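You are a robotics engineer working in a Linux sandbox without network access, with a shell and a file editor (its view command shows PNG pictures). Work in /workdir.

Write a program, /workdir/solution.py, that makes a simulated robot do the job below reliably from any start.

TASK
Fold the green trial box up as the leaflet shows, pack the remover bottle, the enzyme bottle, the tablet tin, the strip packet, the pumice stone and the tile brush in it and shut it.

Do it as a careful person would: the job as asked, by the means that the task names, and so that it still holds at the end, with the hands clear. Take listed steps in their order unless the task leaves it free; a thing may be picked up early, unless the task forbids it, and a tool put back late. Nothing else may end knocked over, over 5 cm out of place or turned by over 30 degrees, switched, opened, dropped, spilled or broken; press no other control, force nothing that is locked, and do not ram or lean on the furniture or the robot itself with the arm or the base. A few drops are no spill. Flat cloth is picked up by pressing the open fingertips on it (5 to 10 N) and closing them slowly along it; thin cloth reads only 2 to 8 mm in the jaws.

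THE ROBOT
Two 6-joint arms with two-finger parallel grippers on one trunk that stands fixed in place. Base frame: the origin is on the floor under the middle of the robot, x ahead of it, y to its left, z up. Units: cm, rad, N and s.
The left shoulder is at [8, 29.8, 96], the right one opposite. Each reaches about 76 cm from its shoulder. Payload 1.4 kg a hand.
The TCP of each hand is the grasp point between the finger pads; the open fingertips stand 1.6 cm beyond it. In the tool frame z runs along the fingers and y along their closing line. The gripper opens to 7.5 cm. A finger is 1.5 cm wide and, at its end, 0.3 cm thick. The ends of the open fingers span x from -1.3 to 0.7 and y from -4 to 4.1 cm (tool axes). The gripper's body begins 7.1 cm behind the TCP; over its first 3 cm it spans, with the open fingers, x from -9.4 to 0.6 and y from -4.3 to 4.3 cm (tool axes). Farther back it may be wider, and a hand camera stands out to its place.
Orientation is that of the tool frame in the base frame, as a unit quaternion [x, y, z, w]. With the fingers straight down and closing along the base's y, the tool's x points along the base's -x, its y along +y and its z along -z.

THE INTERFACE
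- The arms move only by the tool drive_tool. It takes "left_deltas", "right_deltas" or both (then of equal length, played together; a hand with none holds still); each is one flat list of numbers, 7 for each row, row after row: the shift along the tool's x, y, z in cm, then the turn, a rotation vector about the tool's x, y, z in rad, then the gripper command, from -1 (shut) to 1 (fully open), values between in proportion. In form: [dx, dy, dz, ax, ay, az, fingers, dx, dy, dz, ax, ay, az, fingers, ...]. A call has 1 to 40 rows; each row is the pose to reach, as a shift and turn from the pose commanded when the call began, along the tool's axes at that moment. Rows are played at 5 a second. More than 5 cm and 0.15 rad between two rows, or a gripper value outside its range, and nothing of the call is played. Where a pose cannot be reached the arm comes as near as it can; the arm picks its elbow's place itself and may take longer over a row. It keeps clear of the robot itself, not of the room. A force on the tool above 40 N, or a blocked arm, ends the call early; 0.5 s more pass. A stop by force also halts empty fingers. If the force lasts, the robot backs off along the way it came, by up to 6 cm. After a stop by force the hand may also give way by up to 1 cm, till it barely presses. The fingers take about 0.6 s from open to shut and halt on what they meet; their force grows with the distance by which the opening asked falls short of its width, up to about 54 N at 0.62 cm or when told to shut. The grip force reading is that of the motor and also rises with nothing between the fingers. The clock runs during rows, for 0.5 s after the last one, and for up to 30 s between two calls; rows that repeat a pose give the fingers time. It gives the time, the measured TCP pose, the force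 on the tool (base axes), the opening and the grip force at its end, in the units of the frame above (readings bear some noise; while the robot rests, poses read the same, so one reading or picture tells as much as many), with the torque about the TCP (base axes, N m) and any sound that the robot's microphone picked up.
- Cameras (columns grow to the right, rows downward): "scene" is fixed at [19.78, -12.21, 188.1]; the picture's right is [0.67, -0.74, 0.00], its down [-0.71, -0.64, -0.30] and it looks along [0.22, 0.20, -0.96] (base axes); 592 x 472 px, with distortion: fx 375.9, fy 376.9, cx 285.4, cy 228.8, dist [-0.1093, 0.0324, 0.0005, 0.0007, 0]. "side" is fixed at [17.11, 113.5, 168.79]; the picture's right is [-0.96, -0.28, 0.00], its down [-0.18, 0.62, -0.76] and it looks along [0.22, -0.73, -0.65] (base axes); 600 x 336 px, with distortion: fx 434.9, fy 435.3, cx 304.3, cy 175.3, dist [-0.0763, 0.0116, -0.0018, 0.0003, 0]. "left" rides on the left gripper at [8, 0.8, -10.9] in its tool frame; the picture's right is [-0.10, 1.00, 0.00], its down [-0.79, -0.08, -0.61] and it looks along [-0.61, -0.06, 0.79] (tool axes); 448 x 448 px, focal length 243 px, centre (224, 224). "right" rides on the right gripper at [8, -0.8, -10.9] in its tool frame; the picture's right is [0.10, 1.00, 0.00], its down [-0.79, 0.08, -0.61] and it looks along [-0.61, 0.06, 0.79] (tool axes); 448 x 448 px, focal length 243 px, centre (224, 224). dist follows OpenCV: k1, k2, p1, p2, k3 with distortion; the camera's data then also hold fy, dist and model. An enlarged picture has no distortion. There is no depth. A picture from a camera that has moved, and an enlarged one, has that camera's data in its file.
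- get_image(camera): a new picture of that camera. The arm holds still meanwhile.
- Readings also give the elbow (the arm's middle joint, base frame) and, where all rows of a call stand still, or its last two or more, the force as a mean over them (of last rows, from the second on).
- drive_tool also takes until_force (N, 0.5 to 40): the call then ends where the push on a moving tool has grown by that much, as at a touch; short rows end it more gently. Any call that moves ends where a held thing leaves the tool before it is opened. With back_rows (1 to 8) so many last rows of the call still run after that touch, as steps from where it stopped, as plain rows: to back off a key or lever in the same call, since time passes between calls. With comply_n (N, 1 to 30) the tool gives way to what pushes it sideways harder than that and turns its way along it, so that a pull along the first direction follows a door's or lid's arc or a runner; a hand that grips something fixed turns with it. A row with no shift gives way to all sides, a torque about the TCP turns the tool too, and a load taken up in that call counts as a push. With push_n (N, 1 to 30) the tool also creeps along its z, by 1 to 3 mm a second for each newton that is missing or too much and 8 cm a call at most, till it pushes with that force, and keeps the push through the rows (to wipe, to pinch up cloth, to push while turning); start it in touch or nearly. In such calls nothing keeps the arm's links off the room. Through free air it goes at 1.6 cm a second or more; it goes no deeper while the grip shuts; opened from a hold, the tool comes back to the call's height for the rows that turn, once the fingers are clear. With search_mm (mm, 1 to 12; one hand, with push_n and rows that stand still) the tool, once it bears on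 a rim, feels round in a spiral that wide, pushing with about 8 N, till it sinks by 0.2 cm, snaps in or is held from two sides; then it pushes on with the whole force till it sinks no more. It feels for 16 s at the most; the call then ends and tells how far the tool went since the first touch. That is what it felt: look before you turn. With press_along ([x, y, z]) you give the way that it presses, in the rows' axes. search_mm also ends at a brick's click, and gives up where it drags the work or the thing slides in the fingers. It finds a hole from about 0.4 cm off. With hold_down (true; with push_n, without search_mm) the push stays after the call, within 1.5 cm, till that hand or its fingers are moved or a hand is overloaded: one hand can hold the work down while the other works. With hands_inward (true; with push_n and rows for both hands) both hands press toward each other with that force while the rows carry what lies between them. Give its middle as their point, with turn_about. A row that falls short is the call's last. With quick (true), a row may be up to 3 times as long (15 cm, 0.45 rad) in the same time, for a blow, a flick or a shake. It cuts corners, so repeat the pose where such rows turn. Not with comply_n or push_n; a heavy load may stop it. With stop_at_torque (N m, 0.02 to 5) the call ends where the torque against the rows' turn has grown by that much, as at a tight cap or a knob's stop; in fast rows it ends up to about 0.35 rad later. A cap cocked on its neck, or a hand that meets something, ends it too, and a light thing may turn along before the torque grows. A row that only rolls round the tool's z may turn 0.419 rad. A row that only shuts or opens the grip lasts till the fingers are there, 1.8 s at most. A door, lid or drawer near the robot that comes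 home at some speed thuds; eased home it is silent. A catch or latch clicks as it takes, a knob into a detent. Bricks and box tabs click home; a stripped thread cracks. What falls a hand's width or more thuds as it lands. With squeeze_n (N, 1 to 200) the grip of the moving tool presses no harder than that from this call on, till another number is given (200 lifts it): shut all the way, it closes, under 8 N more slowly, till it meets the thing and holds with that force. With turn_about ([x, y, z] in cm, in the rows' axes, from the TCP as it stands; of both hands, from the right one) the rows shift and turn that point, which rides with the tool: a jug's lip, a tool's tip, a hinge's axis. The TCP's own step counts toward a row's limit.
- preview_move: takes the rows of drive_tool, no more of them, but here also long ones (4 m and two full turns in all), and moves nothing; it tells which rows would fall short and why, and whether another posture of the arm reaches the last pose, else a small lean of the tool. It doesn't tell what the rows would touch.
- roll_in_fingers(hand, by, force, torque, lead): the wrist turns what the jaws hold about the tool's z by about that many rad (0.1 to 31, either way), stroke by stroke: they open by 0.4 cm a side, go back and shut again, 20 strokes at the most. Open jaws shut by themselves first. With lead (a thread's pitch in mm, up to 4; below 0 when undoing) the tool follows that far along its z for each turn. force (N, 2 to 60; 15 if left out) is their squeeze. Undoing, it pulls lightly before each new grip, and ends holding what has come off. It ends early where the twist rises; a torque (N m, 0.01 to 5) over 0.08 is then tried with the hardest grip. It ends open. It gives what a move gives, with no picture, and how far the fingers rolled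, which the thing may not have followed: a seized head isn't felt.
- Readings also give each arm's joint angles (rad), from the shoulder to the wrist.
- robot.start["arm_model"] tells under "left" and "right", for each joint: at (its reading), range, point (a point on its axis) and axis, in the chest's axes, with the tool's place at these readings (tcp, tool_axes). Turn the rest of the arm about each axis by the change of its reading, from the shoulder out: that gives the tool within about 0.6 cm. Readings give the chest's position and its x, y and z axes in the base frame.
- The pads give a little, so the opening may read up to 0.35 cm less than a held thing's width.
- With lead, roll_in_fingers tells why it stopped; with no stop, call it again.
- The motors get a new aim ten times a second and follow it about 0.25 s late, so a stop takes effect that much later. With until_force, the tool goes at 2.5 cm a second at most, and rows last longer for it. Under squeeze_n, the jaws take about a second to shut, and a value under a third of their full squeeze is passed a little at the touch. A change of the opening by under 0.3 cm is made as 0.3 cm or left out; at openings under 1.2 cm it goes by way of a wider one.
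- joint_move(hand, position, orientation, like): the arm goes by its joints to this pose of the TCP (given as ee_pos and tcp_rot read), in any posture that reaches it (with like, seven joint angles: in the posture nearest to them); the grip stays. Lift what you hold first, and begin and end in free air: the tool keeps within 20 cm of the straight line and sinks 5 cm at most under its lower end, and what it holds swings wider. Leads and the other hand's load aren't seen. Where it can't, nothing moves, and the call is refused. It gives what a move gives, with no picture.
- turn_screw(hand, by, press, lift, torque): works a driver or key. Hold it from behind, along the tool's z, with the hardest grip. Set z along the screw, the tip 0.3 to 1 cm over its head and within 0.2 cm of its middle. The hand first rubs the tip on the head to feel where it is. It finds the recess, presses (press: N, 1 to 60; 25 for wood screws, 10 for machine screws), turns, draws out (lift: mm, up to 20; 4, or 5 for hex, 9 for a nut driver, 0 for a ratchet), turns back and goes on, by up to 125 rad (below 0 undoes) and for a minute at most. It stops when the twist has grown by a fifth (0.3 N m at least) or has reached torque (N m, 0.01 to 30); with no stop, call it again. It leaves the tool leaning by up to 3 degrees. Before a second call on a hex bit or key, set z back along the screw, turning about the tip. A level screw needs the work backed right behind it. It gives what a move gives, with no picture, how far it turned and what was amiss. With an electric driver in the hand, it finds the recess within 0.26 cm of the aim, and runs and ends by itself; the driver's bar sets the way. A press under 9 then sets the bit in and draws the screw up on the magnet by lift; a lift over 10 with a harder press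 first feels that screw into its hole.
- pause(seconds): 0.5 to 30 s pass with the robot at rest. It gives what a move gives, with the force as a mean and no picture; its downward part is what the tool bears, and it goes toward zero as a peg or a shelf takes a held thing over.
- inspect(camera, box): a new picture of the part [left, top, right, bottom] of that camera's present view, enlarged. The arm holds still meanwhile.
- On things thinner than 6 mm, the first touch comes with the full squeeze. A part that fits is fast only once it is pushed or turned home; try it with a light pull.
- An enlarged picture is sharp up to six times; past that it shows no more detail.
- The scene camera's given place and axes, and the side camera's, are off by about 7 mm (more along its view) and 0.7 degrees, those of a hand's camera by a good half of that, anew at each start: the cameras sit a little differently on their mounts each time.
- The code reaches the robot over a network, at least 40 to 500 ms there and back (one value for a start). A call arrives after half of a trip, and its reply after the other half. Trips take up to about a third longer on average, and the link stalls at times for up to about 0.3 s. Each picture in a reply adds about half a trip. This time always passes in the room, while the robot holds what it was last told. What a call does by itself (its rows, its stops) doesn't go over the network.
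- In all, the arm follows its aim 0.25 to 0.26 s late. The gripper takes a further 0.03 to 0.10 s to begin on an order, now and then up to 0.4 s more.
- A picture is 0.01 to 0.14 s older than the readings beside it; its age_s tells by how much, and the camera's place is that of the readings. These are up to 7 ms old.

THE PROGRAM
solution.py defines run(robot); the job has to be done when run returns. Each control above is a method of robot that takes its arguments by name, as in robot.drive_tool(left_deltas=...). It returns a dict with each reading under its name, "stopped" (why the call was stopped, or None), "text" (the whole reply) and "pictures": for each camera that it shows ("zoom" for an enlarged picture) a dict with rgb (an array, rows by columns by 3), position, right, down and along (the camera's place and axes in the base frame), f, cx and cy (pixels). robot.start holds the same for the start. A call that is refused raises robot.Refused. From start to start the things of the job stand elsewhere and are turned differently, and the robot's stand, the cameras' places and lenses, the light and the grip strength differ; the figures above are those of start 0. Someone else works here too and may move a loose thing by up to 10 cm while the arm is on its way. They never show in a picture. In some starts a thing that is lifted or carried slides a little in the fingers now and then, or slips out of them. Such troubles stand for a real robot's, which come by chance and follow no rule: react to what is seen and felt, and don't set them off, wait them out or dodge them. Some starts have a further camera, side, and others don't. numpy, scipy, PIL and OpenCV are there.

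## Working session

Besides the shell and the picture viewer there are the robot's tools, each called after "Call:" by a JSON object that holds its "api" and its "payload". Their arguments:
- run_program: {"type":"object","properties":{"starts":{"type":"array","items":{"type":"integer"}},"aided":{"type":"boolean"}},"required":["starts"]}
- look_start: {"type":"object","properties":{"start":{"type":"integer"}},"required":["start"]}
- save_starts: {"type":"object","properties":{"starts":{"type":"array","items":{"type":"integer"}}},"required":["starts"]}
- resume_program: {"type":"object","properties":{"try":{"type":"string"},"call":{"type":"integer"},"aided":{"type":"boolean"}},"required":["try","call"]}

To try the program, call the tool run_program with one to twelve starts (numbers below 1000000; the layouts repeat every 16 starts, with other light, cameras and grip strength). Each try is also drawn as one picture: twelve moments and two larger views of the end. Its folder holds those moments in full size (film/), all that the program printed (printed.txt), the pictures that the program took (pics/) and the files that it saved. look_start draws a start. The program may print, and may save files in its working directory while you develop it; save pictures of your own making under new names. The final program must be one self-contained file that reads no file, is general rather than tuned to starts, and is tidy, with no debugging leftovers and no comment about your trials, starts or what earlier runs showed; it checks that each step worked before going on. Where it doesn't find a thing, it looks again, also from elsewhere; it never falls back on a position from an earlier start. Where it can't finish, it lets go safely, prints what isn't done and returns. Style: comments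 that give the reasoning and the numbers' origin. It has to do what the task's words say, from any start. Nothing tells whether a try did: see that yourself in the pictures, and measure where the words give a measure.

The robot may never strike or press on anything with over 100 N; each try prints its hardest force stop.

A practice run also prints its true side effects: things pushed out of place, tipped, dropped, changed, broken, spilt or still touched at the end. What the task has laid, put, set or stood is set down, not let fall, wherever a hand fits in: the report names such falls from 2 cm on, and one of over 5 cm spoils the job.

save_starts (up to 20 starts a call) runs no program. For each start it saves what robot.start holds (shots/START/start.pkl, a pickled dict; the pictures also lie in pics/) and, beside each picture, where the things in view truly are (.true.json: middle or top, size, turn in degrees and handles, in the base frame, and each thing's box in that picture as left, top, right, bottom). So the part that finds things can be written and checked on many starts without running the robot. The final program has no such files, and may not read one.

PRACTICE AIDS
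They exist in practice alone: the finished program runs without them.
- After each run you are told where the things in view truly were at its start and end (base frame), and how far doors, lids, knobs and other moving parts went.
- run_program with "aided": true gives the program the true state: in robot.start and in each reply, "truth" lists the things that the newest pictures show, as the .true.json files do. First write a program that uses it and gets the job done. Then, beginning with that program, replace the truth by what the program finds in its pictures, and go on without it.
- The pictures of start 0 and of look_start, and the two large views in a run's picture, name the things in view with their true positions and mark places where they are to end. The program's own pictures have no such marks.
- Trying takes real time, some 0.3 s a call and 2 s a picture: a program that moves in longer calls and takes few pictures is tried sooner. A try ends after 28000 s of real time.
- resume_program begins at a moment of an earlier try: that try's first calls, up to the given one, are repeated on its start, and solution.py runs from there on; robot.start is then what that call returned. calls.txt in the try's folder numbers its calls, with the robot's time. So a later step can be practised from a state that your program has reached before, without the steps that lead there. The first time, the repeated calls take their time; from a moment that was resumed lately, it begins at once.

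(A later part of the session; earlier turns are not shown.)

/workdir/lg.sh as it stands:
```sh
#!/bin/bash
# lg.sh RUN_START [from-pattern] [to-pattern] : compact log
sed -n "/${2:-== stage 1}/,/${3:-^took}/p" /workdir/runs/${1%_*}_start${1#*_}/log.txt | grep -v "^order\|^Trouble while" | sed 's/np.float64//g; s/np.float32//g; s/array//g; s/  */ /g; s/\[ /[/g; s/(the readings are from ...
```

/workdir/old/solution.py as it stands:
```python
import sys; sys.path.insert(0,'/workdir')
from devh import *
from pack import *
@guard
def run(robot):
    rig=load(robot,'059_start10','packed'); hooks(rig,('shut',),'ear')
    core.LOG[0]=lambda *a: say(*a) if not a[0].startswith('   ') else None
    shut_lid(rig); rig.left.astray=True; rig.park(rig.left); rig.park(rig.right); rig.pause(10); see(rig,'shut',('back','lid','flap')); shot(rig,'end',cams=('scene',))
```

```bash
cd /workdir && cat pack.py things.py
```

```text
from lid import *

GRIP_HEIGHT = 0.7


class Grasp:
    """A way to take a thing by its long sides and to set it down elsewhere. Taken with a lean, it rolls square to the pads."""

    def __init__(self, hand, kind, source, target, slant, flip, lean, offset):
        self.hand, self.width, self.lean = hand, kind.size[1], lean
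        self.square, R = ramp(V, 0, slant, flip), ramp(V, lean, slant, flip)
        point = lowest(self.square, 0) * [1, 0, 1] if slant else (-0.1, 0, TIP)
        self.taker, self.putter = Finger(hand, source, R, 0.0, point), Finger(hand, target, self.square, 0.0, point)
        self.spot = np.array([offset, 0, self.height(0.6)])

    def height(self, play):
        return max(GRIP_HEIGHT, 0.35 + np.sin(rad(abs(self.lean))) * (self.width + play + 0.6) / 2)

    def take(self, above=0.0, play=None, rows=1):
        width = 0.0 if play is None else min(self.width + play, 7.5)
        return self.taker.to((self.spot[0], 0, self.height(play or 0.6) + above), rows=rows, width=width)

    def put(self, above=0.0, play=None, force=(0, 0, 0), rows=1):
        return self.putter.to(self.spot + above * UP, force, rows, width=0.0 if play is None else self.width + play)


def turned(place, angle):
    other = copy(place)
    other.yaw, other.R = place.yaw + angle, place.R @ turn(UP, angle)
    return other


def in_box(rig, item):
    return np.abs(rig.box.local(item.p)[:2]).max() < 9.2


def others(rig, kind):
    return [cloud for name, cloud in rig.obstacles.items() if name != kind.name]


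def plan_item(rig, kind, item, target):
    is_round, play = kind.solids is TIN, 1.2 if in_box(rig, item) else 2.4

    def options():
        for hand, yaw, slant, flip, way, lean, offset in product(rig.hands.values(), np.radians(range(0, 180, 20)) if is_round else [0], (0, 15, -15, 30, 42),
                                                                 (1, -1), (0, np.pi), (0, 10, -10, 20, -20), (0,) if is_round else (0, 1.5, -1.5)):
            g = Grasp(hand, kind, turned(item, yaw), turned(target, way), slant, flip, lean, offset)
            swing = abs(wrap(g.putter.frame.yaw - g.taker.frame.yaw))
            yield abs(slant) / 30 + (lean / 12) ** 2 + abs(offset) / 2 + swing / 15, (g, play), [g.take(0, play), g.take(), g.take(6, play), g.put(0, 0.6), g.put(8, 0.6)]
    return Site([cloud for cloud in others(rig, kind) if np.abs(rig.box.local(cloud.mean(0))[:2]).max() > 9.2], [raised(rig.box)]).choose(options())


def shove(rig, kind, target):
    """Slide a thing that can't be taken where it lies to a better place, with the shut fingertips."""
    item = rig.items[kind.name]
    around, points = others(rig, kind) + [rig.box.cloud()], block(kind.size) @ item.R.T
    free, ways = Cloud(*around), [(length, turn(UP, rad(a)) @ U) for length in (5, 9) for a in range(0, 360, 30)]
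    for length, way in sorted(ways, key=lambda w: w[0] + abs(np.linalg.norm(item.p + w[0] * w[1] - [12, np.sign(item.p[1]) * 28, TABLE]) - 32)):
        there = Frame(*(item.p + length * way)[:2], item.yaw)
        if there.p[0] < rig.edge + 4 or min(free.gap(item.p + t * way + points, 0) for t in (length / 2, length)) < 1.5 or plan_item(rig, kind, there, target).margin < 0.8:
            continue
        ahead = np.abs(points @ cross(UP, way)) < 1.2
        start = item.p - TABLE * UP + ((points[ahead] @ way).min() - 1.2) * way + 0.8 * UP

        def options():
            for hand, azimuth, tilt, spin in product(rig.hands.values(), range(0, 360, 30), (10, 25, 37, 48), range(-180, 180, 30)):
                finger = Finger(hand, Frame(), leaning(azimuth, tilt, spin))
                path = [finger.to(start + 5 * UP), finger.to(start), finger.to(start + (length + 1) * way), finger.to(start + length * way + 5 * UP)]
                yield tilt / 20, path, path
        choice = Site(around, [rig.obstacles[kind.name]]).choose(options())
        if choice.margin > -0.3:
            path = chosen(choice, f"slide the {kind.name}")
            rig.go(path[0])
            rig.move(*path[1:], speed=6)
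            return note_item(rig, kind, there)


def look_at_item(rig, view, kind):
    """Find a thing again near where it was, in a hand's view from above; if it isn't there, its place is forgotten."""
    item, box = rig.items.pop(kind.name), rig.box
    del rig.obstacles[kind.name]
    for plate in box.plates():
        normal = cross(plate[1] - plate[0], plate[2] - plate[1])
        if (box.local(view.p) - plate[0]) @ normal * ((box.local(item.p + UP) - plate[0]) @ normal) < 0:
            view.hide([plate @ box.R.T + box.p])
    inside = item.p[2] > TABLE + 0.1 or in_box(rig, item)
    for reach, most, least in ((2, 20, 0.35 if inside else 0.7), (12, 180, 0.55 if inside else 0.68)):
        score, found = spot_item(view, kind, item, reach, most, vacancy(rig) if reach > 2 else None, inside)
        log("  item", kind.name, round(score, 2), item.local(found.p)[:2], round(np.degrees(wrap(found.yaw - item.yaw))))
        peek("item", view, kind, found)
        if score > least:
            note_item(rig, kind, found)
            return True
    return False


def confirm(rig, view, kind):
    """See that a thing still lies where it was put, if need be from right above it."""
    item = rig.items[kind.name]
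    if not (view and look_at_item(rig, view, kind)):
        note_item(rig, kind, item)
        for view in filter(None, [vantage(rig, free_hands(rig), item.p, -UP, 26)]):
            look_at_item(rig, view, kind)


def pick_up(rig, kind, target):
    """Plan, go above the thing and look; plan anew if it lies elsewhere by then."""
    for _ in range(5):
        if kind.name not in rig.items:
            for hand in rig.hands.values():
                rig.park(hand)
            find_items(rig, [kind])
        item = rig.items[kind.name]
        choice = plan_item(rig, kind, item, target)
        if choice.margin < -0.5 and not in_box(rig, item):
            shove(rig, kind, target)
            item = rig.items[kind.name]
            choice = plan_item(rig, kind, item, target)
        g, play = chosen(choice, f"take the {kind.name}")
        log("grasp", g.hand.name, g.taker.R[:, 2], g.spot)
        rig.park(g.hand.other)
        rig.go(g.take(7 if in_box(rig, item) else 5, play))
        if not look_at_item(rig, rig.look(g.hand.name), kind):
            continue
        found = rig.items[kind.name]
        if np.linalg.norm(found.p - item.p) > 2 or abs(wrap(found.yaw - item.yaw)) > 0.3:
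            continue
        g.taker.frame = turned(found, g.taker.frame.yaw - item.yaw)
        rig.move(g.take(2.2, play))
        g.taker.trim = (g.spot - g.taker.where()) * (U + V)
        rig.move(g.take(0, play), g.take(0, 0.6, 3), g.take(rows=2), rest=5, squeeze_n=25)
        log("  took", g.hand.width, g.taker.where() - g.spot, g.taker.trim)
        if abs(g.hand.width - g.width) < 0.7:
            return g
        rig.move(g.take(0, play, 3), g.take(7, play), squeeze_n=200)
    raise Trouble(f"the {kind.name} can't be taken")


def set_down(rig, g):
    rig.move(g.put(3))
    g.putter.trim = (g.spot - g.putter.where()) * (U + V)
    rig.move(g.put(1.2), g.put(-0.2, None, -2 * UP, 4), rest=3)
    log("  set", g.hand.width, g.putter.where() - g.spot, g.putter.trim, g.hand.felt)
    g.hand.load = None
    rig.move(g.put(0, 0.6, rows=3), g.put(0, 0.6, rows=2), g.put(8, 0.6), squeeze_n=200)


def transfer(rig, kind, target):
    """Take a thing to the place that target() gives, and see where it has come to lie."""
    g = pick_up(rig, kind, target())
    hand, source, way = g.hand, rig.items[kind.name], g.putter.frame.yaw - target().yaw
    held = np.r_[g.taker.where()[0], g.spot[1:]]
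    hand.load = (block(kind.size) - held) @ g.square + g.taker.point
    del rig.obstacles[kind.name]
    try:
        rig.move(g.take(7 if in_box(rig, source) else 5))
        g.spot = held
        rig.go(g.put(7 if in_box(rig, target()) else 5))
        if in_box(rig, target()):
            posture, shift = hand.goal, observe(rig)
            g.putter.frame = turned(target(), way)
            if shift > 1.5 or not np.array_equal(posture, hand.goal):
                approach(rig, g.put(7))
                g.putter.frame = turned(target(), way)
        if abs(hand.width - g.width) > 0.8:
            raise Trouble(f"the {kind.name} has slipped")
        set_down(rig, g)
    except Trouble:
        p, R = hand.now()
        along = R @ g.square.T @ U
        note_item(rig, kind, Frame(*p[:2], np.arctan2(along[1], along[0])))
        if hand.load is not None and abs(hand.width - g.width) < 0.8 and "left the tool" not in str(rig.reply["stopped"]):
            del rig.obstacles[kind.name]
            g.putter.frame = g.taker.frame
            try:
                rig.go(g.put(7))
                set_down(rig, g)
            finally:
                note_item(rig, kind, source)
        raise
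    note_item(rig, kind, g.putter.frame)
    confirm(rig, rig.look(hand.name), kind)


def packing_place(box, kind):
    place = Frame(*box.at(*kind.spot, 0)[:2], box.yaw + np.arctan2(-kind.across[0], kind.across[1]))
    place.p[2] += CARD
    return place


def packed(rig, kind, play):
    """Whether a thing lies within play (cm) of its place, and clear of where the wings and the flap come down."""
    item = rig.items.get(kind.name)
    if item is None:
        return False
    u, v, _ = rig.box.local(np.vstack(kind.solids) @ item.R.T + item.p).T
    return np.linalg.norm(rig.box.local(item.p)[:2] - kind.spot) < play and np.abs(u).max() < 9.45 and v.min() > -7.85


def work_zone(box, stations):
    """Points that the blank passes over on its way to these stations, and that the hands need round it there."""
    flat = np.vstack(list(PANEL_CLOUDS.values()))[::2]
    room = np.vstack([block((42, 24, 0))[::2], block((14, 8, 0))[::2] - 23 * V])
    places = [Frame(*(box.p + t * (s.p - box.p))[:2], box.yaw + t * wrap(s.yaw - box.yaw)) for s in stations for t in np.linspace(0, 1, 7)]
    return np.vstack([flat @ place.R.T + place.p for place in places] + [room @ s.R.T + s.p for s in stations])


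def put_aside(rig, kind, zone):
    """Take a thing to the nearest vacant place outside the zone from which it is easily taken again."""
    if kind.name not in rig.items:
        return find_items(rig, [kind])
    item, around = rig.items[kind.name], Cloud(*(cloud * [1, 1, 0] for cloud in others(rig, kind)))
    places = [Frame(x, y, item.yaw + yaw) for x in np.arange(max(min(item.p[0], rig.box.p[0] - 8), 26), 62, 3) for y in range(-57, 58, 3) for yaw in (0, np.pi / 2)]
    for place in sorted(places, key=lambda place: np.linalg.norm(place.p - item.p) + abs(place.yaw - item.yaw)):
        points = block((*kind.size[:2], 0))[::2] @ place.R.T + place.p
        if zone.gap(points, 0) > 3.5 and around.gap(points * [1, 1, 0], 0) > 3.5 and plan_item(rig, kind, place, place).score > -0.3:
            log("aside", kind.name, item.p[:2], place.p[:2])
            return transfer(rig, kind, lambda: place)
    raise Trouble(f"there is no room to put the {kind.name} aside")
from calib import *

TINTS = dict(wood=(0, 0), shade=(-0.04, -0.22), cut=(-0.12, -0.45), card=CARD_TINT, pale=(0.09, 0.28), green=(0.85, 0.66),
             yellow=(-0.16, -1.2), orange=(-0.28, -0.8), red=(-0.85, -0.5), rust=(-0.27, -0.15), purple=(-0.42, 0.36), blue=(0.75, 1.3))


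def brick(u0, u1, width, z0, z1):
    return np.array(list(product((u0, u1), (-width / 2, width / 2), (z0, z1))))


def block(size):
    return np.stack(np.meshgrid(*(np.linspace(-a / 2, a / 2, int(a) + 2) for a in size)), -1).reshape(-1, 3) + size[2] / 2 * UP


BOTTLE = [brick(-4.4, 2.6, 4.0, 0.1, 2.2), brick(2.6, 4.4, 1.7, 0.4, 1.9)]
TIN = [np.array([(2.55 * np.cos(a), 2.55 * np.sin(a), z) for a in np.radians(range(0, 360, 20)) for z in (0, 2.3)])]
Kind = namedtuple("Kind", "name size solids colours mark spot across")
KINDS = [Kind("remover bottle", (9.0, 4.2, 2.3), BOTTLE, "pale green card yellow orange", ("yellow orange", 0.03), (-5.9, -2.3), U),
         Kind("enzyme bottle", (9.0, 4.2, 2.3), BOTTLE, "orange yellow red rust purple pale cut", ("orange yellow cut", 0.15), (-0.45, -2.3), U),
         Kind("tablet tin", (5.2, 5.2, 2.3), TIN, "pale green card", ("green card", 0.12), (5.5, -4.2), U),
         Kind("strip packet", (8.5, 3.4, 2.0), [brick(-4.2, 4.2, 3.3, 0, 2.0)], "purple red rust orange yellow pale", ("purple red rust", 0.2), (-4.3, 5.3), V),
         Kind("pumice stone", (6.5, 3.4, 2.2), [brick(-3.15, 3.15, 3.2, 0.1, 2.1)], "pale", ("pale", 0.8), (5.6, 1.4), V),
         Kind("tile brush", (7.2, 2.8, 2.3), [brick(-3.5, 3.5, 2.7, 0.9, 2.3)], "blue green", ("blue", 0.5), (5.0, 5.7), V)]


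def colour_map(view, colours):
    """1 where the nearest of the known tints is one of these, else 0; nan where the view is hidden."""
    if view.nearest is None:
        view.nearest = np.argmin([np.square(view.tint - np.float32(tint)).sum(2) for tint in TINTS.values()], 0)
    return np.isin(view.nearest, [list(TINTS).index(colour) for colour in colours]) + 0 * view.tint[..., 0]


def spot_item(view, kind, near, reach, most=180, allowed=None, on_card=False):
    """The best (score, frame) for this thing within reach (cm) and most (degrees) of a frame, which need not lie on the table."""
    own = colour_map(view, [colour for colour in kind.colours.split() if not (on_card and colour in ("card", "cut"))])
    mark, middle = colour_map(view, kind.mark[0].split()) / kind.mark[1], kind.size[2] / 2 * UP
    found, turns = copy(near), 0 if kind.solids is TIN else 1
    for reach, yaws, cell in ((reach, np.arange(-most, most + 1, 10), 0.5), (1.2, np.arange(-10, 11, 2.5), 0.2), (0.4, np.arange(-3, 4, 1.0), 0.1)):
        score, shift, yaw = search(view, own, mark, [points - middle for points in kind.solids], found.at(*middle), found.R, reach,
                                   np.unique(turns * np.radians(yaws)), cell, 0.6 if on_card else 1.0, allowed)
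        found.p, found.R, found.yaw = found.at(*shift), found.R @ turn(UP, yaw), found.yaw + yaw
    return score, found


def box_surface(box, name):
    """A frame on the inner face of one of the box's panels."""
    turned, shift = panel_poses(box.angles)[name]
    surface = Frame(yaw=box.yaw)
    surface.p, surface.R = box.at(*(turned @ (PANEL_CLOUDS[name].mean(0) + CARD / 2 * UP) + shift)), box.R @ turned
    return surface


def look_round(rig):
    """Views with where to search in them (frame, reach, on the card?): the table's halves, the box, then the table from the hands."""
    box = rig.box

    def bare(view):
        view.hide([rig.obstacles["leaflet"], *(plate @ box.R.T + box.p for plate in box.plates())])
        return view
    for camera, side in product(rig.fixed, (1, -1)):
        yield bare(rig.zoom(camera, np.array(list(product((14, 80), (-5 * side, 65 * side), [TABLE]))), 0)), Frame(47, 30 * side), 35, False
    for surface in (box_surface(box, "base"), box_surface(box, "lid")):
        for view in filter(None, [vantage(rig, free_hands(rig), surface.p, -surface.R[:, 2], 28)]):
            yield view, surface, 9, True
    for x, y in product((30, 58), (45, 20, -20, -45)):
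        for view in filter(None, [vantage(rig, free_hands(rig), np.array([x, y, TABLE]), -UP, 36)]):
            yield bare(view), Frame(x, y), 18, False


def vacancy(rig):
    """A test for places that no known thing takes up."""
    taken = Cloud(*(cloud * [1, 1, 0] for cloud in rig.obstacles.values()))
    return lambda points: (points[..., 0] > 13) & (taken.tree.query(points * [1, 1, 0], distance_upper_bound=2)[0] > 1)


def find_items(rig, kinds):
    """Find these things anywhere on the table or the box."""
    missing = list(kinds)
    for kind in kinds:
        rig.items.pop(kind.name, None)
        rig.obstacles.pop(kind.name, None)
    for view, near, reach, on_card in look_round(rig):
        for kind in missing[:]:
            score, item = spot_item(view, kind, near, reach, allowed=vacancy(rig), on_card=on_card)
            log("  seen", view.camera, kind.name, round(score, 2), item.p[:2], round(np.degrees(item.yaw)))
            if score > (0.5 if on_card else 0.66):
                note_item(rig, kind, item)
                missing.remove(kind)
        if not missing:
            return
    raise Trouble(f"the {missing[0].name} isn't to be found")


def note_item(rig, kind, item):
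    rig.items[kind.name], rig.obstacles[kind.name] = item, block(kind.size) @ item.R.T + item.p
```

```bash
cd /workdir && W=230 ./lg.sh 068_15 "== stage 7" | tail -n +120 | head -150; ls runs/068_start15/pics | tail -70 | head -40 | tr '\n' ' '
```

```text
 [457] item err [-0.15 0.01] -1 z 75.4 tilt 0 in box [5.38 1.45]
 item tile brush 0.8 [-0.05 0.2 ] 0
 [457] item err [-0.09 -0.05] 1 z 75.4 tilt 0 in box [5.21 5.35]
STEP pack the strip packet @457 t1220 17:56
 seen scene strip packet 0 [47. 30.] 0
 seen scene strip packet 0 [47. -30.] 0
 seen side strip packet 0 [47. 30.] 0
 seen side strip packet 0 [47. -30.] 0
 seen left strip packet 0.33 [33.96 4.37] -171
realign [5.11 -4.96 6.68 -15.2 2.15 -2.8 ]
 seen right strip packet 0 [35.58 20.2 ] 10
 seen left strip packet 0 [30. 45.] 0
 seen left strip packet 0 [30. 20.] 0
 seen right strip packet 0 [30. -20.] 0
 seen right strip packet 0 [30. -45.] 0
 seen left strip packet 0 [58. 45.] 0
 seen left strip packet 0 [58. 20.] 0
 seen right strip packet 0 [58. -20.] 0
 seen right strip packet 0 [58. -45.] 0
TROUBLE the strip packet isn't to be found
 observe 0 ['scene'] 28 [1.] [0.19 0.35] inf [0.03 -0.02] -0.0
 observe 1 ['scene', 'side'] 119 [0.96 0.92] [0.1 0.13] inf [0.02 -0.12] 0.0
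 [491 t1328] est [39.33 -0.26] 10.4 {} err [0.07 -0.17 -0.25] TRUE fwing=87 flap=68 nwing=86
STEP pack the strip packet @491 t1328 17:58
 seen scene strip packet 0 [47. 30.] 0
 seen scene strip packet 0 [47. -30.] 0
 seen side strip packet 0 [47. 30.] 0
 seen side strip packet 0 [47. -30.] 0
 seen left strip packet 0.83 [33.96 4.35] -170
PLAN take the strip packet 0.0 2.2
grasp left [0. 0. -1.] [0. 0. 0.7]
 item strip packet 0.91 [-0.25 0.1 ] 0
 [499] item err [0.16 -0.06] 1 z 75.3 tilt 0 in box [-4.36 5.46]
 took 3.17 [-0.01 -0.08 -0.17] [-0.16 0.1 -0. ]
 observe 0 ['scene', 'left'] 93 [1. 0.95] [0.06 0.21] inf [-0.04 0.21] -0.2
 [505 t1359] est [39.29 -0.05] 10.2 {} err [0.07 0.04 -0.42] TRUE back=31 fBE=86 inner=98 near=90 nBE=85 nFE=90 nwing=86 top=81
 set 3.17 [0.12 -0.18 -0.2 ] [-0.22 0.05 -0. ] [-0.43 -0.29 5.78]
 item strip packet 0.91 [0.1 -0.15] 0
 [509] item err [0.15 0.08] 1 z 75.3 tilt 0 in box [-4.55 5.37]
 observe 0 ['scene', 'left'] 101 [1. 0.65] [0.12 0.27] inf [0.15 -0.03] 0.4
 [511 t1368] est [39.44 -0.08] 10.6 {} err [0.21 -0.01 -0.06] TRUE back=31 fBE=86 inner=98 near=90 nBE=85 nFE=90 nwing=86 top=81
 item remover bottle 0.47 [0.2 -0. ] -1
 [513] item err [-0.1 0.07] 0 z 75.4 tilt 0 in box [-5.9 -2.04]
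 item enzyme bottle 0.52 [-0.01 0.07] 1
 [513] item err [0.8 0.13] 1 z 75.4 tilt 0 in box [-0.72 -2.64]
 item tablet tin 0.57 [-0.04 -0.03] 0
 [513] item err [-0.33 -0.11] -41 z 75.4 tilt 0 in box [5.27 -4.3 ]
 item strip packet 0.16 [0. 0.14] 0
 [513] item err [0.15 -0.06] 1 z 75.3 tilt 0 in box [-4.66 5.46]
 item strip packet 0.16 [0. 0.14] -180
 [513] item err [0.15 -0.06] 1 z 75.3 tilt 0 in box [-4.66 5.46]
 item strip packet 0.0 [0. 0.] 14
 [515] item err [0.15 0.08] 15 z 75.3 tilt 0 in box [-4.66 5.46]
 item strip packet 0.12 [-2.98 2.43] -82
 [515] item err [3.16 -2.32] -81 z 75.3 tilt 0 in box [-4.66 5.46]
 item pumice stone 0.74 [0.05 0. ] 0
 [515] item err [-0.2 0.01] -1 z 75.4 tilt 0 in box [5.25 1.4 ]
 item tile brush 0.81 [0.05 -0.05] 0
 [515] item err [-0.14 0. ] 1 z 75.4 tilt 0 in box [5.09 5.3 ]
STEP pack the enzyme bottle @515 t1378 18:00
PLAN take the enzyme bottle -1.3 1.7
grasp right [0.26 0. -0.97] [1.5 0. 0.7]
 item enzyme bottle 0.65 [-0.7 -0. ] 0
 [519] item err [0.1 0.12] 1 z 75.4 tilt 0 in box [-0.72 -2.64]
 took 4.16 [0.1 -0.03 -0.3 ] [-0.06 0.08 -0. ]
 observe 0 ['scene', 'right'] 191 [1. 0.85] [0.12 0.07] inf [-0.14 -0.12] -0.4
 [525 t1406] est [39.29 -0.21] 10.2 {} err [0.05 -0.11 -0.42] TRUE far=90 fFE=90 front=90 inner=98 near=90 nBE=85 nFE=90 top=81
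 set 4.16 [-0.1 -0.13 -0.35] [-0.1 0.11 -0. ] [0.26 0.07 3.8 ]
 item enzyme bottle 0.64 [0.05 0.1 ] 2
 [529] item err [0.39 0.08] 2 z 75.4 tilt 0 in box [-0.43 -1.96]
 observe 0 ['scene', 'right'] 190 [0.96 0.83] [0.12 0.08] inf [0. -0.05] -0.1
 [531 t1414] est [39.29 -0.25] 10.2 {} err [0.04 -0.15 -0.48] TRUE far=90 fFE=90 front=90 inner=98 near=90 nBE=85 nFE=90 top=81
STEP pack the strip packet @531 t1414 18:01
 seen scene strip packet 0 [47. 30.] 0
 seen scene strip packet 0 [47. -30.] 0
 seen side strip packet 0 [47. 30.] 0
 seen side strip packet 0 [47. -30.] 0
 seen left strip packet 0.85 [33.78 4.45] -171
PLAN take the strip packet -0.0 2.2
grasp left [0. 0. -1.] [0. 0. 0.7]
 item strip packet 0.9 [-0.3 0. ] 1
 [540] item err [0.23 0.03] 1 z 75.3 tilt 0 in box [-4.53 5.56]
 took 3.15 [0.03 -0.04 -0.08] [-0.3 -0.02 -0. ]
 observe 0 ['scene', 'left'] 94 [1. 0.93] [0.06 0.22] inf [-0.07 0.26] -0.1
 [546 t1453] est [39.23 0.01] 10.0 {} err [0.02 0.11 -0.6 ] TRUE back=30 fBE=86 front=90 inner=98 near=90 nBE=85 nFE=90 top=81
 set 3.15 [0.12 -0.13 -0.16] [-0.21 0.12 -0. ] [-0.26 -0.06 6.25]
 item strip packet 0.9 [0.15 -0.05] 0
 [550] item err [0.15 -0.05] 0 z 75.3 tilt 0 in box [-4.6 5.4]
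 observe 0 ['scene', 'left'] 101 [1. 0.9] [0.06 0.2 ] inf [0.06 0.01] 0.1
 [552 t1461] est [39.28 0.01] 10.2 {} err [0.08 0.11 -0.48] TRUE back=30 fBE=86 inner=98 near=90 nBE=85 nFE=90 nwing=86 top=81
 item remover bottle 0.48 [-0.1 0. ] -1
 [554] item err [-0.2 0.07] -1 z 75.4 tilt 0 in box [-5.76 -2.21]
 item enzyme bottle 0.52 [0.4 -0.1] 1
 [554] item err [0.8 -0.01] 3 z 75.4 tilt 0 in box [-0.46 -2.18]
 item tablet tin 0.58 [0.32 0.29] 0
 [554] item err [0.1 -0.1] -41 z 75.4 tilt 0 in box [5.43 -4.39]
 item strip packet 0.25 [0.08 0.04] 0
 [554] item err [0.07 -0.09] 0 z 75.3 tilt 0 in box [-4.65 5.42]
 item strip packet 0.25 [0.1 0.02] 180
 [554] item err [0.05 -0.08] 0 z 75.3 tilt 0 in box [-4.65 5.42]
 item strip packet 0.0 [0. 0.] 11
 [556] item err [0.15 -0.05] 12 z 75.3 tilt 0 in box [-4.65 5.42]
 item strip packet 0.16 [-3.11 2.42] -78
 [556] item err [3.28 -2.45] -78 z 75.3 tilt 0 in box [-4.65 5.42]
 item pumice stone 0.73 [-0.05 0.05] 3
 [556] item err [-0.15 -0.04] 2 z 75.4 tilt 0 in box [5.37 1.32]
 item tile brush 0.8 [-0.1 0.08] 0
 [556] item err [-0.04 -0.07] 1 z 75.4 tilt 0 in box [5.18 5.22]
FAILED 7 the things don't stay in their places ['pack:131']
took 3731 s, cpu 233 calls,real,robot: {'drive_tool': [308.0, 2609.0, 1446.0], 'get_image': [146.0, 278.0, 0.0], 'inspect': [95.0, 244.0, 0.0], 'pause': [3.0, 72.0, 28.0], 'joint_move': [6.0, 9.0, 6.0]}
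539_right.json 539_right.png 542_zoom.json 542_zoom.png 543_zoom.json 543_zoom.png 544_zoom.json 544_zoom.png 545_zoom.json 545_zoom.png 546_zoom.json 546_zoom.png 547_zoom.json 547_zoom.png 549_left.json 549_left.png 551_left.json 551_left.png 556_zoom.json 556_zoom.png 557_left.json 557_left.png 561_left.json 561_left.png 562_zoom.json 562_zoom.png 563_left.json 563_left.png 565_left.json 565_left.png 567_left.json 567_left.png 572_right.json 572_right.png 577_zoom.json 577_zoom.png 578_right.json 578_right.png 582_right.json 582_right.png 
```

```bash
cd /workdir && cat job.py; cat solution.py
```

```text
from pack import *

WORK_PLACE, WING_PLACE, FLAP_PLACE, PACKING_PLACE = (39.3, 0, 3), (39.1, -4.4, 30, {"base": 20}), (39.1, 1.6, 5), (40.1, -1.4, 10)


def attempt(rig, what, act, *folds, way=None):
    """Do a step, back off if it goes wrong, and look at what has come of it."""
    log("STEP", what)
    try:
        act()
        observe(rig, *folds, way=way)
    except (Trouble, rig.robot.Refused) as trouble:
        print(f"Trouble while trying to {what}: {trouble}")
        log("TROUBLE", trouble)
        rig.back_off()
        rig.box.angles["base"] = 0
        observe(rig, *folds, way=way)


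def persist(rig, what, act, done, *folds, way=None, tries=4):
    for _ in range(tries):
        if done():
            return
        attempt(rig, what, act, *folds, way=way)
    if not done():
        raise Trouble(f"couldn't {what}")


def crease(rig, name, least, act, *folds, way=None):
    persist(rig, f"fold the {name}", act, lambda: rig.box.angles.get(name, 0) > least, name, *folds, way=way)


def bring_to(rig, place):
    persist(rig, "move the blank", lambda: carry_box(rig, place), lambda: apart(rig.box, place) < 2.2)


def prepare(rig):
    get_bearings(rig)
    for hand in rig.hands.values():
        survey(rig, hand)
    find_items(rig, KINDS)


def plan_sides(rig, work, tried):
    """Which side to raise next, and the places that the blank is to pass: each side can be reached only in some places, and only a raised side serves as a handle."""
    box, cleared = rig.box, copy(rig)
    cleared.obstacles = {"leaflet": rig.obstacles["leaflet"]}
    leaflet = Cloud(rig.obstacles["leaflet"])

    def ease(s, place):
        return plan_side(cleared, place, s).score - 4 * sum(side == s and apart(place, other) < 2 for side, other in tried)

    def elsewhere(s):
        handle = Box(*box.p[:2], box.yaw, {**box.angles, SIDES[-s]: 90, ear_name(-s, 1): -35, ear_name(-s, -1): -35})
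        for dx, dy, yaw in product((0, 1, 2.5, 5), (0, -6, -12), (0, 9, 18)):
            place = Box(work.p[0] - s * dx, work.p[1] + dy, work.yaw + rad(yaw), handle.angles)
            if leaflet.gap(place.cloud(), 0) > 0.6 and (carrying := plan_carry(cleared, handle, place)).result:
                yield carrying.score + ease(s, place) - apart(place, work) / 5, place

    flat, options = [s for s in SIDES if box.angles.get(SIDES[s], 0) < 80], []
    for s in flat:
        if len(flat) == 1:
            options += [(ease(s, box) + 1, s, copy(box))] + [(score, s, place) for score, place in elsewhere(s)]
        elif (here := ease(s, box)) > NO_CHOICE.score:
            options += [(here + score, s, copy(box), place) for score, place in elsewhere(-s)]
    if not options:
        raise Trouble("the sides can't be reached")
    return max(options, key=lambda option: option[0])[1:]


def clear_way(rig, places):
    zone = Cloud(work_zone(rig.box, places))
    for kind in KINDS:
        persist(rig, f"put the {kind.name} aside", lambda: put_aside(rig, kind, zone), lambda: kind.name in rig.items and zone.gap(rig.obstacles[kind.name], 0) > 1.5)


def fold_sides(rig):
    box, work, tried = rig.box, rig.station(*WORK_PLACE), []
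    while min(box.angles.get(name, 0) for name in SIDES.values()) < 80:
        if len(tried) == 8:
            raise Trouble("the sides don't stay up")
        s, *places = plan_sides(rig, work, tried)
        log("plan", s, [(place.p[:2], round(np.degrees(place.yaw))) for place in (*places, work)])
        tried.append((s, places[0]))
        clear_way(rig, [*places, work])
        if box.angles.get(SIDES[-s], 0) >= 80:
            bring_to(rig, places[0])
        attempt(rig, f"fold the {SIDES[s]} side", lambda: fold_side(rig, s), SIDES[s], ear_name(s, 1), ear_name(s, -1))
    bring_to(rig, work)


def fold_ears(rig):
    for e, s in product((1, -1), SIDES):
        crease(rig, ear_name(s, e), 70, lambda: fold_ear(rig, s, e), SIDES[s], way=rig.box.R @ [8 * s, -13 * e, -23])


def fold_front(rig):
    for s, name in SIDES.items():
        rig.box.angles[name] = min(rig.box.angles[name], 85)
        persist(rig, f"right the {name} side", lambda: nudge_side(rig, s), lambda: rig.box.angles[name] > 85)
    crease(rig, "front", 38, lambda: raise_front(rig))


def latch_front(rig):
    rig.clicks = 0
    persist(rig, "roll the inner wall over", lambda: roll_over(rig), lambda: rig.clicks > 0 and rig.box.angles["front"] > 80, "front")
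    rig.box.angles.update({name: 90 for name in ("front", *SIDES.values())})


def fold_back(rig):
    crease(rig, "back", 17, lambda: tip_tray(rig))


def fold_lid_edges(rig):
    wings, flap, packing = (rig.station(*place) for place in (WING_PLACE, FLAP_PLACE, PACKING_PLACE))
    for s in SIDES:
        crease(rig, SIDES[s] + " wing", 70, lambda: (shift_box(rig, wings, [flap, packing]), fold_wing(rig, s)))
    crease(rig, "flap", 55, lambda: (shift_box(rig, flap, [packing]), fold_flap(rig)))
    persist(rig, "move the box", lambda: (shift_box(rig, packing), leave_wall(rig)), lambda: not rig.holder and apart(rig.box, packing) < 3, "back")


def pack(rig):
    for _ in range(3):
        for kind in KINDS:
            persist(rig, f"pack the {kind.name}", lambda: transfer(rig, kind, lambda: packing_place(rig.box, kind)), lambda: packed(rig, kind, 1.5))
        view = vantage(rig, free_hands(rig), rig.box.p, -UP, 35)
        for kind in KINDS:
            confirm(rig, view, kind)
        if all(packed(rig, kind, 1.5) for kind in KINDS):
            return
    raise Trouble("the things don't stay in their places")


def shut(rig):
    def closure():
        return rig.box.angles["back"] + rig.box.angles.get("lid", 0)
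    persist(rig, "shut the lid", lambda: press_lid(rig) if closure() > 166 else shut_lid(rig), lambda: closure() > 176, "lid", "back", way=rig.box.R @ (U - 0.8 * UP))
    for hand in rig.hands.values():
        rig.park(hand)


STAGES = [("find the blank and the things", prepare), ("fold the sides up", fold_sides), ("fold the ears in", fold_ears), ("fold the front up", fold_front),
          ("roll the inner wall over", latch_front), ("fold the back up", fold_back), ("fold the wings and the flap in", fold_lid_edges),
          ("pack the things", pack), ("shut the lid", shut)]


def run(robot):
    rig = Rig(robot)
    for number, (_, stage) in enumerate(STAGES):
        try:
            stage(rig)
        except (Trouble, robot.Refused) as trouble:
            rig.back_off()
            print(f"Stopped: {trouble}. Not done: " + ", ".join(name for name, _ in STAGES[number:]) + ".")
            return
    print("The box is folded, packed and shut.")
import sys; sys.path.insert(0,'/workdir')
from devh import *
@guard
def run(robot):
    k=int(np.argmin(np.linalg.norm(np.array([[29.7, -36.6, 180.5], [26.9, 0.2, 187.4], [62.9, 22.3, 182.6], [14.8, 19.3, 185.3], [58.1, 2.4, 186.2], [63.2, -14.3, 186.6], [24.6, 8.9, 187.2], [19.8, -12.2, 188.1], [23.2, 29.3, 181.5], [14.7, 21.9, 188.4], [-5.6, -15.6, 214.3], [69.6, 20.0, 188.0]])-robot.start['pictures']['scene']['position'],axis=1)))
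    core.KNOB.update(wing=(153,149,157)[k%3],front=((3,0.7),(4,0.9))[k%2]); say('KNOB',k,core.KNOB)
    play(Rig(Proxy(robot)))
```

```bash
cd /workdir && ls runs/068_start15/pics/*.png | tail -22 | xargs -n1 basename | tr '\n' ' '; echo; grep -n "def spot_item" -A3 things.py | head -5; cat mont.py; sed -n 1,258p vis.py
```

```text
563_left.png 565_left.png 567_left.png 572_right.png 577_zoom.png 578_right.png 582_right.png 583_zoom.png 584_right.png 586_zoom.png 587_zoom.png 588_zoom.png 589_zoom.png 591_left.png 593_left.png 598_zoom.png 599_left.png 604_left.png 605_zoom.png 606_left.png 608_left.png 610_left.png 
33:def spot_item(view, kind, near, reach, most=180, allowed=None, on_card=False):
34-    """The best (score, frame) for this thing within reach (cm) and most (degrees) of a frame, which need not lie on the table."""
35-    own = colour_map(view, [colour for colour in kind.colours.split() if not (on_card and colour in ("card", "cut"))])
36-    mark, middle = colour_map(view, kind.mark[0].split()) / kind.mark[1], kind.size[2] / 2 * UP
import sys, cv2, numpy as np, os
def mont(out, files, cols=2, scale=1.0, label=True):
    ims=[cv2.imread(f) if isinstance(f,str) else f for f in files]
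    ims=[cv2.resize(i,None,fx=scale,fy=scale,interpolation=cv2.INTER_AREA if scale<1 else cv2.INTER_CUBIC) for i in ims]
    h=max(i.shape[0] for i in ims); w=max(i.shape[1] for i in ims)
    rows=(len(ims)+cols-1)//cols
    M=np.zeros((rows*h,cols*w,3),np.uint8)
    for k,i in enumerate(ims):
        r,c=divmod(k,cols); M[r*h:r*h+i.shape[0],c*w:c*w+i.shape[1]]=i
        if label and isinstance(files[k],str): cv2.putText(M,os.path.basename(files[k])[:-4],(c*w+4,r*h+14),0,0.5,(0,255,255),1)
    cv2.imwrite(out,M)
if __name__=='__main__':
    mont(sys.argv[1], sys.argv[4:], int(sys.argv[2]), float(sys.argv[3]))
from core import *

CARD = 0.25


def mirrored(points):
    return [(-u, v) for u, v in points[::-1]]


def symmetric(half):
    return half + mirrored(half)


def _panels():
    P = {"base": (None, (0, -9.25), (1, 0), symmetric([(10.15, -9.15), (10.15, 9.15)])),
         "front": ("base", (0, -9.15), (-1, 0), symmetric([(10.2, -14.4), (10.2, -9.15)])),
         "top": ("front", (0, -14.48), (-1, 0), symmetric([(9.72, -15.17), (9.75, -14.4)])),
         "inner": ("top", (0, -15.17), (-1, 0), symmetric([(3.7, -20.29), (3.95, -20.59), (7.1, -20.59), (7.35, -20.29), (9.42, -20.29), (9.72, -15.17)])),
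         "back": ("base", (0, 9.15), (1, 0), symmetric([(10.1, 9.15), (10.1, 14.4)])),
         "lid": ("back", (0, 14.45), (1, 0), symmetric([(9.68, 14.4), (9.68, 31.72)])),
         "flap": ("lid", (0, 31.74), (1, 0), symmetric([(9.08, 31.72), (7.89, 36.12)]))}
    side = [(10.15, -8.75), (15.3, -8.75), (15.3, 8.75), (10.15, 8.75)]
    ear = [(10.45, 8.75), (15.1, 8.75), (15.1, 12.75), (14.13, 14.65), (10.45, 14.65)]
    wing = [(9.68, 15.1), (10.5, 15.28), (11.38, 15.83), (12.3, 16.83), (13.18, 18.15), (14.06, 20.0),
            (14.06, 29.26), (9.68, 31.06)]
    for name, s in (("far", 1), ("near", -1)):
        flip = (lambda points: points) if s > 0 else mirrored
        P[name] = ("base", (s * 10.15, 0), (0, -s), flip(side))
        P[name + " back ear"] = (name, (0, 8.8), (1, 0), flip(ear))
        P[name + " front ear"] = (name, (0, -8.8), (-1, 0), flip([(u, -v) for u, v in ear[::-1]]))
        P[name + " wing"] = ("lid", (s * 9.69, 0), (0, -s), flip(wing))
    return P


PANELS = _panels()


def panel_poses(angles):
    """Each panel's (R, t) from the flat blank's mid-plane to the box frame; angles in degrees."""
    poses = {}
    for name, (parent, pivot, axis, _) in PANELS.items():
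        R, t = poses[parent] if parent else (np.eye(3), np.array([0, 0, CARD / 2]))
        a = angles.get(name, 0.0)
        if a:
            r, c = turn((*axis, 0), np.radians(a)), np.array([*pivot, 0.0])
            R, t = R @ r, t + R @ (c - r @ c)
        poses[name] = R, t
    return poses


def _rim(spacing=0.8):
    names, points, tangents = [], [], []
    for k, (_, _, _, corners) in enumerate(PANELS.values()):
        corners = np.array(corners, float)
        for a, b in zip(corners, np.roll(corners, -1, 0)):
            n = max(1, int(round(np.linalg.norm(b - a) / spacing)))
            for t in (np.arange(n) + 0.5) / n:
                names.append(k), points.append([*(a + t * (b - a)), 0]), tangents.append([*unit(b - a), 0])
    return np.array(names), np.array(points), np.array(tangents)


RIM_PANEL, RIM_POINT, RIM_TANGENT = _rim()
CORNERS = [np.array([(u, v, 0) for u, v in panel[3]]) for panel in PANELS.values()]


def folded(poses, flat, panel):
    """Points of the flat blank, each on its panel (by number), in the box frame."""
    turns, shifts = (np.array(part)[panel] for part in zip(*poses.values()))
    return np.einsum("nij,nj->ni", turns, flat) + shifts


WOOD = np.array([-0.10, -0.35])
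CARD_TINT = np.array([0.47, 0.42])


def pose_of(pic):
    return np.array(pic["position"], float), Rotation.from_matrix(np.column_stack([pic["right"], pic["down"], pic["along"]])).as_matrix()


class View:
    def __init__(self, pic, wood=WOOD):
        self.p, self.R = pose_of(pic)
        self.f = np.array([pic["f"], pic.get("fy", pic["f"])], float)
        self.c = np.array([pic["cx"], pic["cy"]], float) - 0.5
        self.dist, self.distant = pic.get("dist"), self.p[2] > TABLE + 70
        self.rgb = cv2.GaussianBlur(pic["rgb"].astype(np.float32), (0, 0), 0.8)
        self.size = np.array(self.rgb.shape[1::-1])
        logs = np.log(self.rgb + 6)
        logs[..., 0] = np.where(self.rgb[..., 0] > 248, np.maximum(logs[..., 0], logs[..., 1] - wood[0]), logs[..., 0])
        self.tint = (logs[..., 1:] - logs[..., :1] - wood).astype(np.float32)
        self.tint[self.rgb.min(2) > 245] = 0.09, 0.26
        green, blue, light = self.tint[..., 0], self.tint[..., 1], self.rgb.mean(2)
        card, table = (green > 0.35) & (blue < green + 0.3), np.hypot(green, blue) < 0.12
        dark = max(1.15 * np.percentile(light[card], 75) if card.sum() > 2000 else 0, 0.72 * np.median(light[table]) if table.sum() > 2000 else 0)
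        self.tint[(light < min(dark, 170) * (1 if self.distant else 0.5)) & (np.abs(green - 0.09) < 0.11) & (np.abs(blue - 0.33) < 0.2)] = np.nan
        self.nearest = None
        self.card = np.where(blue < green + 0.3, np.clip((green - 0.27) / 0.08, -1, 1), np.nan)

    def lens(self, C):
        """Pixels of points given in the camera's frame."""
        xy = C[..., :2] / np.maximum(C[..., 2:], 0.01)
        if self.dist is not None:
            k1, k2, p1, p2, _ = self.dist
            x, y = xy[..., 0], xy[..., 1]
            r = np.minimum(x * x + y * y, 2.0)
            f = 1 + k1 * r + k2 * r * r
            xy = np.stack([x * f + 2 * p1 * x * y + p2 * (r + 2 * x * x), y * f + p1 * (r + 2 * y * y) + 2 * p2 * x * y], -1)
        return np.clip(xy * self.f + self.c, -3e4, 3e4)

    def project(self, X):
        return self.lens((np.asarray(X, float) - self.p) @ self.R)

    def holds(self, px):
        return ((px >= 0) & (px <= self.size - 1)).all(-1)

    def mask(self, polygons, scale=1.0):
        """The pixels that these convex polygons, given in the camera's frame, cover."""
        mask = np.zeros(np.round(self.size[::-1] * scale).astype(int), np.uint8)
        for C in polygons:
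            ahead = C[:, 2] > 1
            if not ahead.all():
                step, cut = np.roll(C, -1, 0) - C, ahead != np.roll(ahead, -1)
                C = np.vstack([C[ahead], C[cut] + step[cut] * (1 - C[cut, 2:]) / step[cut, 2:]])
            if len(C):
                px = (self.lens(C) + 0.5) * scale - 0.5
                cv2.fillConvexPoly(mask, cv2.convexHull(np.round(px * 8).astype(np.int32)), 1, shift=3)
        return mask

    def hide(self, solids):
        """Blank out what lies behind these convex solids."""
        mask = self.mask([(corners - self.p) @ self.R for corners in solids]) > 0
        self.tint[mask] = self.card[mask] = np.nan


def sample(image, px):
    px = px.astype(np.float32)
    return cv2.remap(image, px[..., 0], px[..., 1], cv2.INTER_LINEAR, borderMode=cv2.BORDER_CONSTANT, borderValue=[np.nan] * 4)


def faces(R, t, poses):
    """The panels' corners, for a box whose frame lies at (R, t)."""
    return [(corners @ turned.T + shift) @ R.T + t for corners, (turned, shift) in zip(CORNERS, poses.values())]


Outline = namedtuple("Outline", "flat panel px normal scale")


def part_of(line, keep):
    return Outline(*(part[keep] for part in line))


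def rim(view, R, t, poses):
    """The rims of the panels' faces that are turned to the camera, with their outward normals in the picture."""
    def place(flat):
        return folded(poses, flat, RIM_PANEL) @ R.T + t

    middle = place(RIM_POINT)
    flat = RIM_POINT - CARD / 2 * UP * np.sign(((place(RIM_POINT + UP) - middle) * middle).sum(1))[:, None]
    C = place(flat)
    px, scale = view.lens(C), np.maximum(view.f[0] / np.maximum(C[:, 2], 1), 7)
    along, inward = (view.lens(place(flat + 0.1 * d)) - px for d in (RIM_TANGENT, cross(UP[None], RIM_TANGENT)))
    normal = along[:, ::-1] * [1, -1] / (np.linalg.norm(along, axis=1)[:, None] + 1e-9)
    normal *= np.where((inward * normal).sum(1) > 0, -1, 1)[:, None]
    return part_of(Outline(flat, RIM_PANEL, px, normal, scale), (C[:, 2] > 3) & view.holds(px))


def outline(view, R, t, poses):
    """The parts of the rims where the green faces should end against the background."""
    line, plates = rim(view, R, t, poses), faces(R, t, poses)
    grazed = [plate for plate, (turned, _) in zip(plates, poses.values()) if view.distant and abs(R @ turned[:, 2] @ unit(plate.mean(0))) < 0.25]
    beyond, behind = (across(view.mask(solids).astype(np.float32), line, offsets) for solids, offsets in ((plates, (0.25, 0.7)), (grazed, np.arange(-0.4, 0.25, 0.1))))
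    return part_of(line, (beyond == 0).all(1) & (behind == 0).all(1))


def across(image, line, offsets):
    """Samples of an image at these offsets (cm) along each normal of an outline."""
    if not len(line.px):
        return np.zeros((0, len(offsets)))
    return sample(image, line.px[:, None] + np.asarray(offsets)[None, :, None] * (line.scale[:, None] * line.normal)[:, None])


def find_edges(view, line, span):
    """How far (cm) along each normal the card really ends (nan: not seen)."""
    s = np.arange(-span - 0.8, span + 0.8, 0.05)
    sums = np.cumsum(np.nan_to_num(across(view.card, line, s)), 1)
    k = np.arange(14, len(s) - 14)
    inside, outside = (sums[:, k - 3] - sums[:, k - 13]) / 10, (sums[:, k + 12] - sums[:, k + 2]) / 10
    step = (inside > 0.55) * (outside < -0.55) * (inside - outside + (2 * sums[:, k] - sums[:, k - 4] - sums[:, k + 4]) / 4)
    best = k[(step * np.exp(-0.1 * (s[k] / span) ** 2)).argmax(1)]
    green = across(view.tint[..., 0], line, s)[np.arange(len(best))[:, None], best[:, None] + np.arange(-9, 10)]
    high, low = green[:, :3].mean(1)[:, None], green[:, -3:].mean(1)[:, None]
    rise = np.clip((green[:, 3:-3] - low) / np.maximum(high - low, 0.1) - 0.5, -0.5, 0.5)
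    return np.where(step.max(1) > 0, s[best] + 0.05 * rise.sum(1), np.nan)


Fit = namedtuple("Fit", "x spread count share shares")


def align(views, state, start, spread, spans, guess=None):
    """Fit parameters so that the box's outline lies on the edges seen; state(x) gives (R, t, panel poses) for each view."""
    x = np.array(start if guess is None else guess, float)
    for span in spans:
        marks = []
        for view, s in zip(views, state(x)):
            line = outline(view, *s)
            off = find_edges(view, line, span)
            line = part_of(line, np.isfinite(off))
            marks.append((view, line, line.px + (off[np.isfinite(off)] * line.scale)[:, None] * line.normal))

        def miss(x):
            return np.concatenate([((view.lens(folded(poses, line.flat, line.panel) @ R.T + t) - goal) * line.normal).sum(1) / line.scale
                                   for (view, line, goal), (R, t, poses) in zip(marks, state(x))])

        trust = np.concatenate([np.full(len(goal), min(1, 25 / (len(goal) + 1)) / 0.25 ** 2) for _, _, goal in marks])
        r, last = miss(x), x
        J = np.stack([(miss(x + 1e-4 * e) - r) / 1e-4 for e in np.eye(len(x))], 1)
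        for _ in range(3):
            w = trust / (1 + ((r + J @ (x - last)) / (span / 3)) ** 2)
            H = J.T @ (J * w[:, None]) + np.diag(spread ** -2.0)
            x = last - np.linalg.solve(H, J.T @ (w * r) + (last - start) / spread ** 2)
    agree = []
    for view, s in zip(views, state(x)):
        card = across(view.card, outline(view, *s), (-0.6, -0.35, 0.35, 0.6))
        card = card[np.isfinite(card).all(1)]
        agree.append((card[:, :2].max(1) > 0) & (card[:, 2:].min(1) < 0))
    count = sum(map(len, agree))
    return Fit(x, np.sqrt(np.diag(np.linalg.inv(H))), count, sum(a.sum() for a in agree) / max(count, 1), [a.sum() / max(len(a), 1) for a in agree])


def cast(solids, eye, half, cell):
    """Plan of what these convex solids hide of the plane z = 0 from an eye."""
    mask = np.zeros((2 * half + 1, 2 * half + 1), np.uint8)
    for points in solids:
        cells = (eye + (points - eye) * eye[2] / (eye[2] - points[:, 2:]))[:, 1::-1] / cell + half
        cv2.fillConvexPoly(mask, cv2.convexHull(np.round(cells * 8).astype(np.int32)), 1, shift=3)
    return mask


def search(view, own, mark, solids, origin, axes, reach, yaws, cell, border, allowed=None):
    """Best (score, shift, yaw) for solids that stand on a plane: they should show their own colours, and a border round them not.

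    own and mark are maps of the picture (nan: hidden); the mean of mark over the solids has to reach 1.
    """
    half = int((1.2 * max(np.linalg.norm(points, axis=1).max() for points in solids) + border) / cell) + 1
    steps = np.arange(-half - int(reach / cell), half + int(reach / cell) + 1) * cell
    shifts = np.dstack(np.meshgrid(steps, steps, [0], indexing="ij"))
    plan = sample(np.dstack([own, mark, own * 0 + 1]).astype(np.float32), view.project(origin + shifts @ axes.T))
    plan, shifts = np.nan_to_num(plan), shifts[half:-half, half:-half]
    allowed = 1 if allowed is None else allowed(origin + shifts @ axes.T)
    disc, best = cv2.getStructuringElement(cv2.MORPH_ELLIPSE, (2 * round(border / cell) + 1,) * 2), (0, np.zeros(3), 0)
    for yaw in yaws:
        body = cast([points @ turn(UP, yaw).T for points in solids], (view.p - origin) @ axes, half, cell)
        inner, outer = (cv2.filter2D(plan, -1, part / np.float32(part.sum()))[half:-half, half:-half] for part in (body, cv2.dilate(body, disc) - body))
        seen, seen_round = np.maximum(inner[..., 2], 0.6), np.maximum(outer[..., 2], 0.5)
        score = (inner[..., 0] / seen - 1 + (outer[..., 2] - outer[..., 0]) / seen_round) * np.minimum(inner[..., 1] / seen, 1) * allowed
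        if score.max() > best[0]:
            best = score.max(), shifts[score > score.max() - 0.004].mean(0) if reach < 3 else shifts.reshape(-1, 3)[score.argmax()], yaw
    return best
```

```bash
cd /workdir && P=runs/068_start15/pics; python mont.py v/m.png 2 1.2 $P/604_left.png $P/606_left.png $P/608_left.png $P/610_left.png
```

```text
(no output)
```

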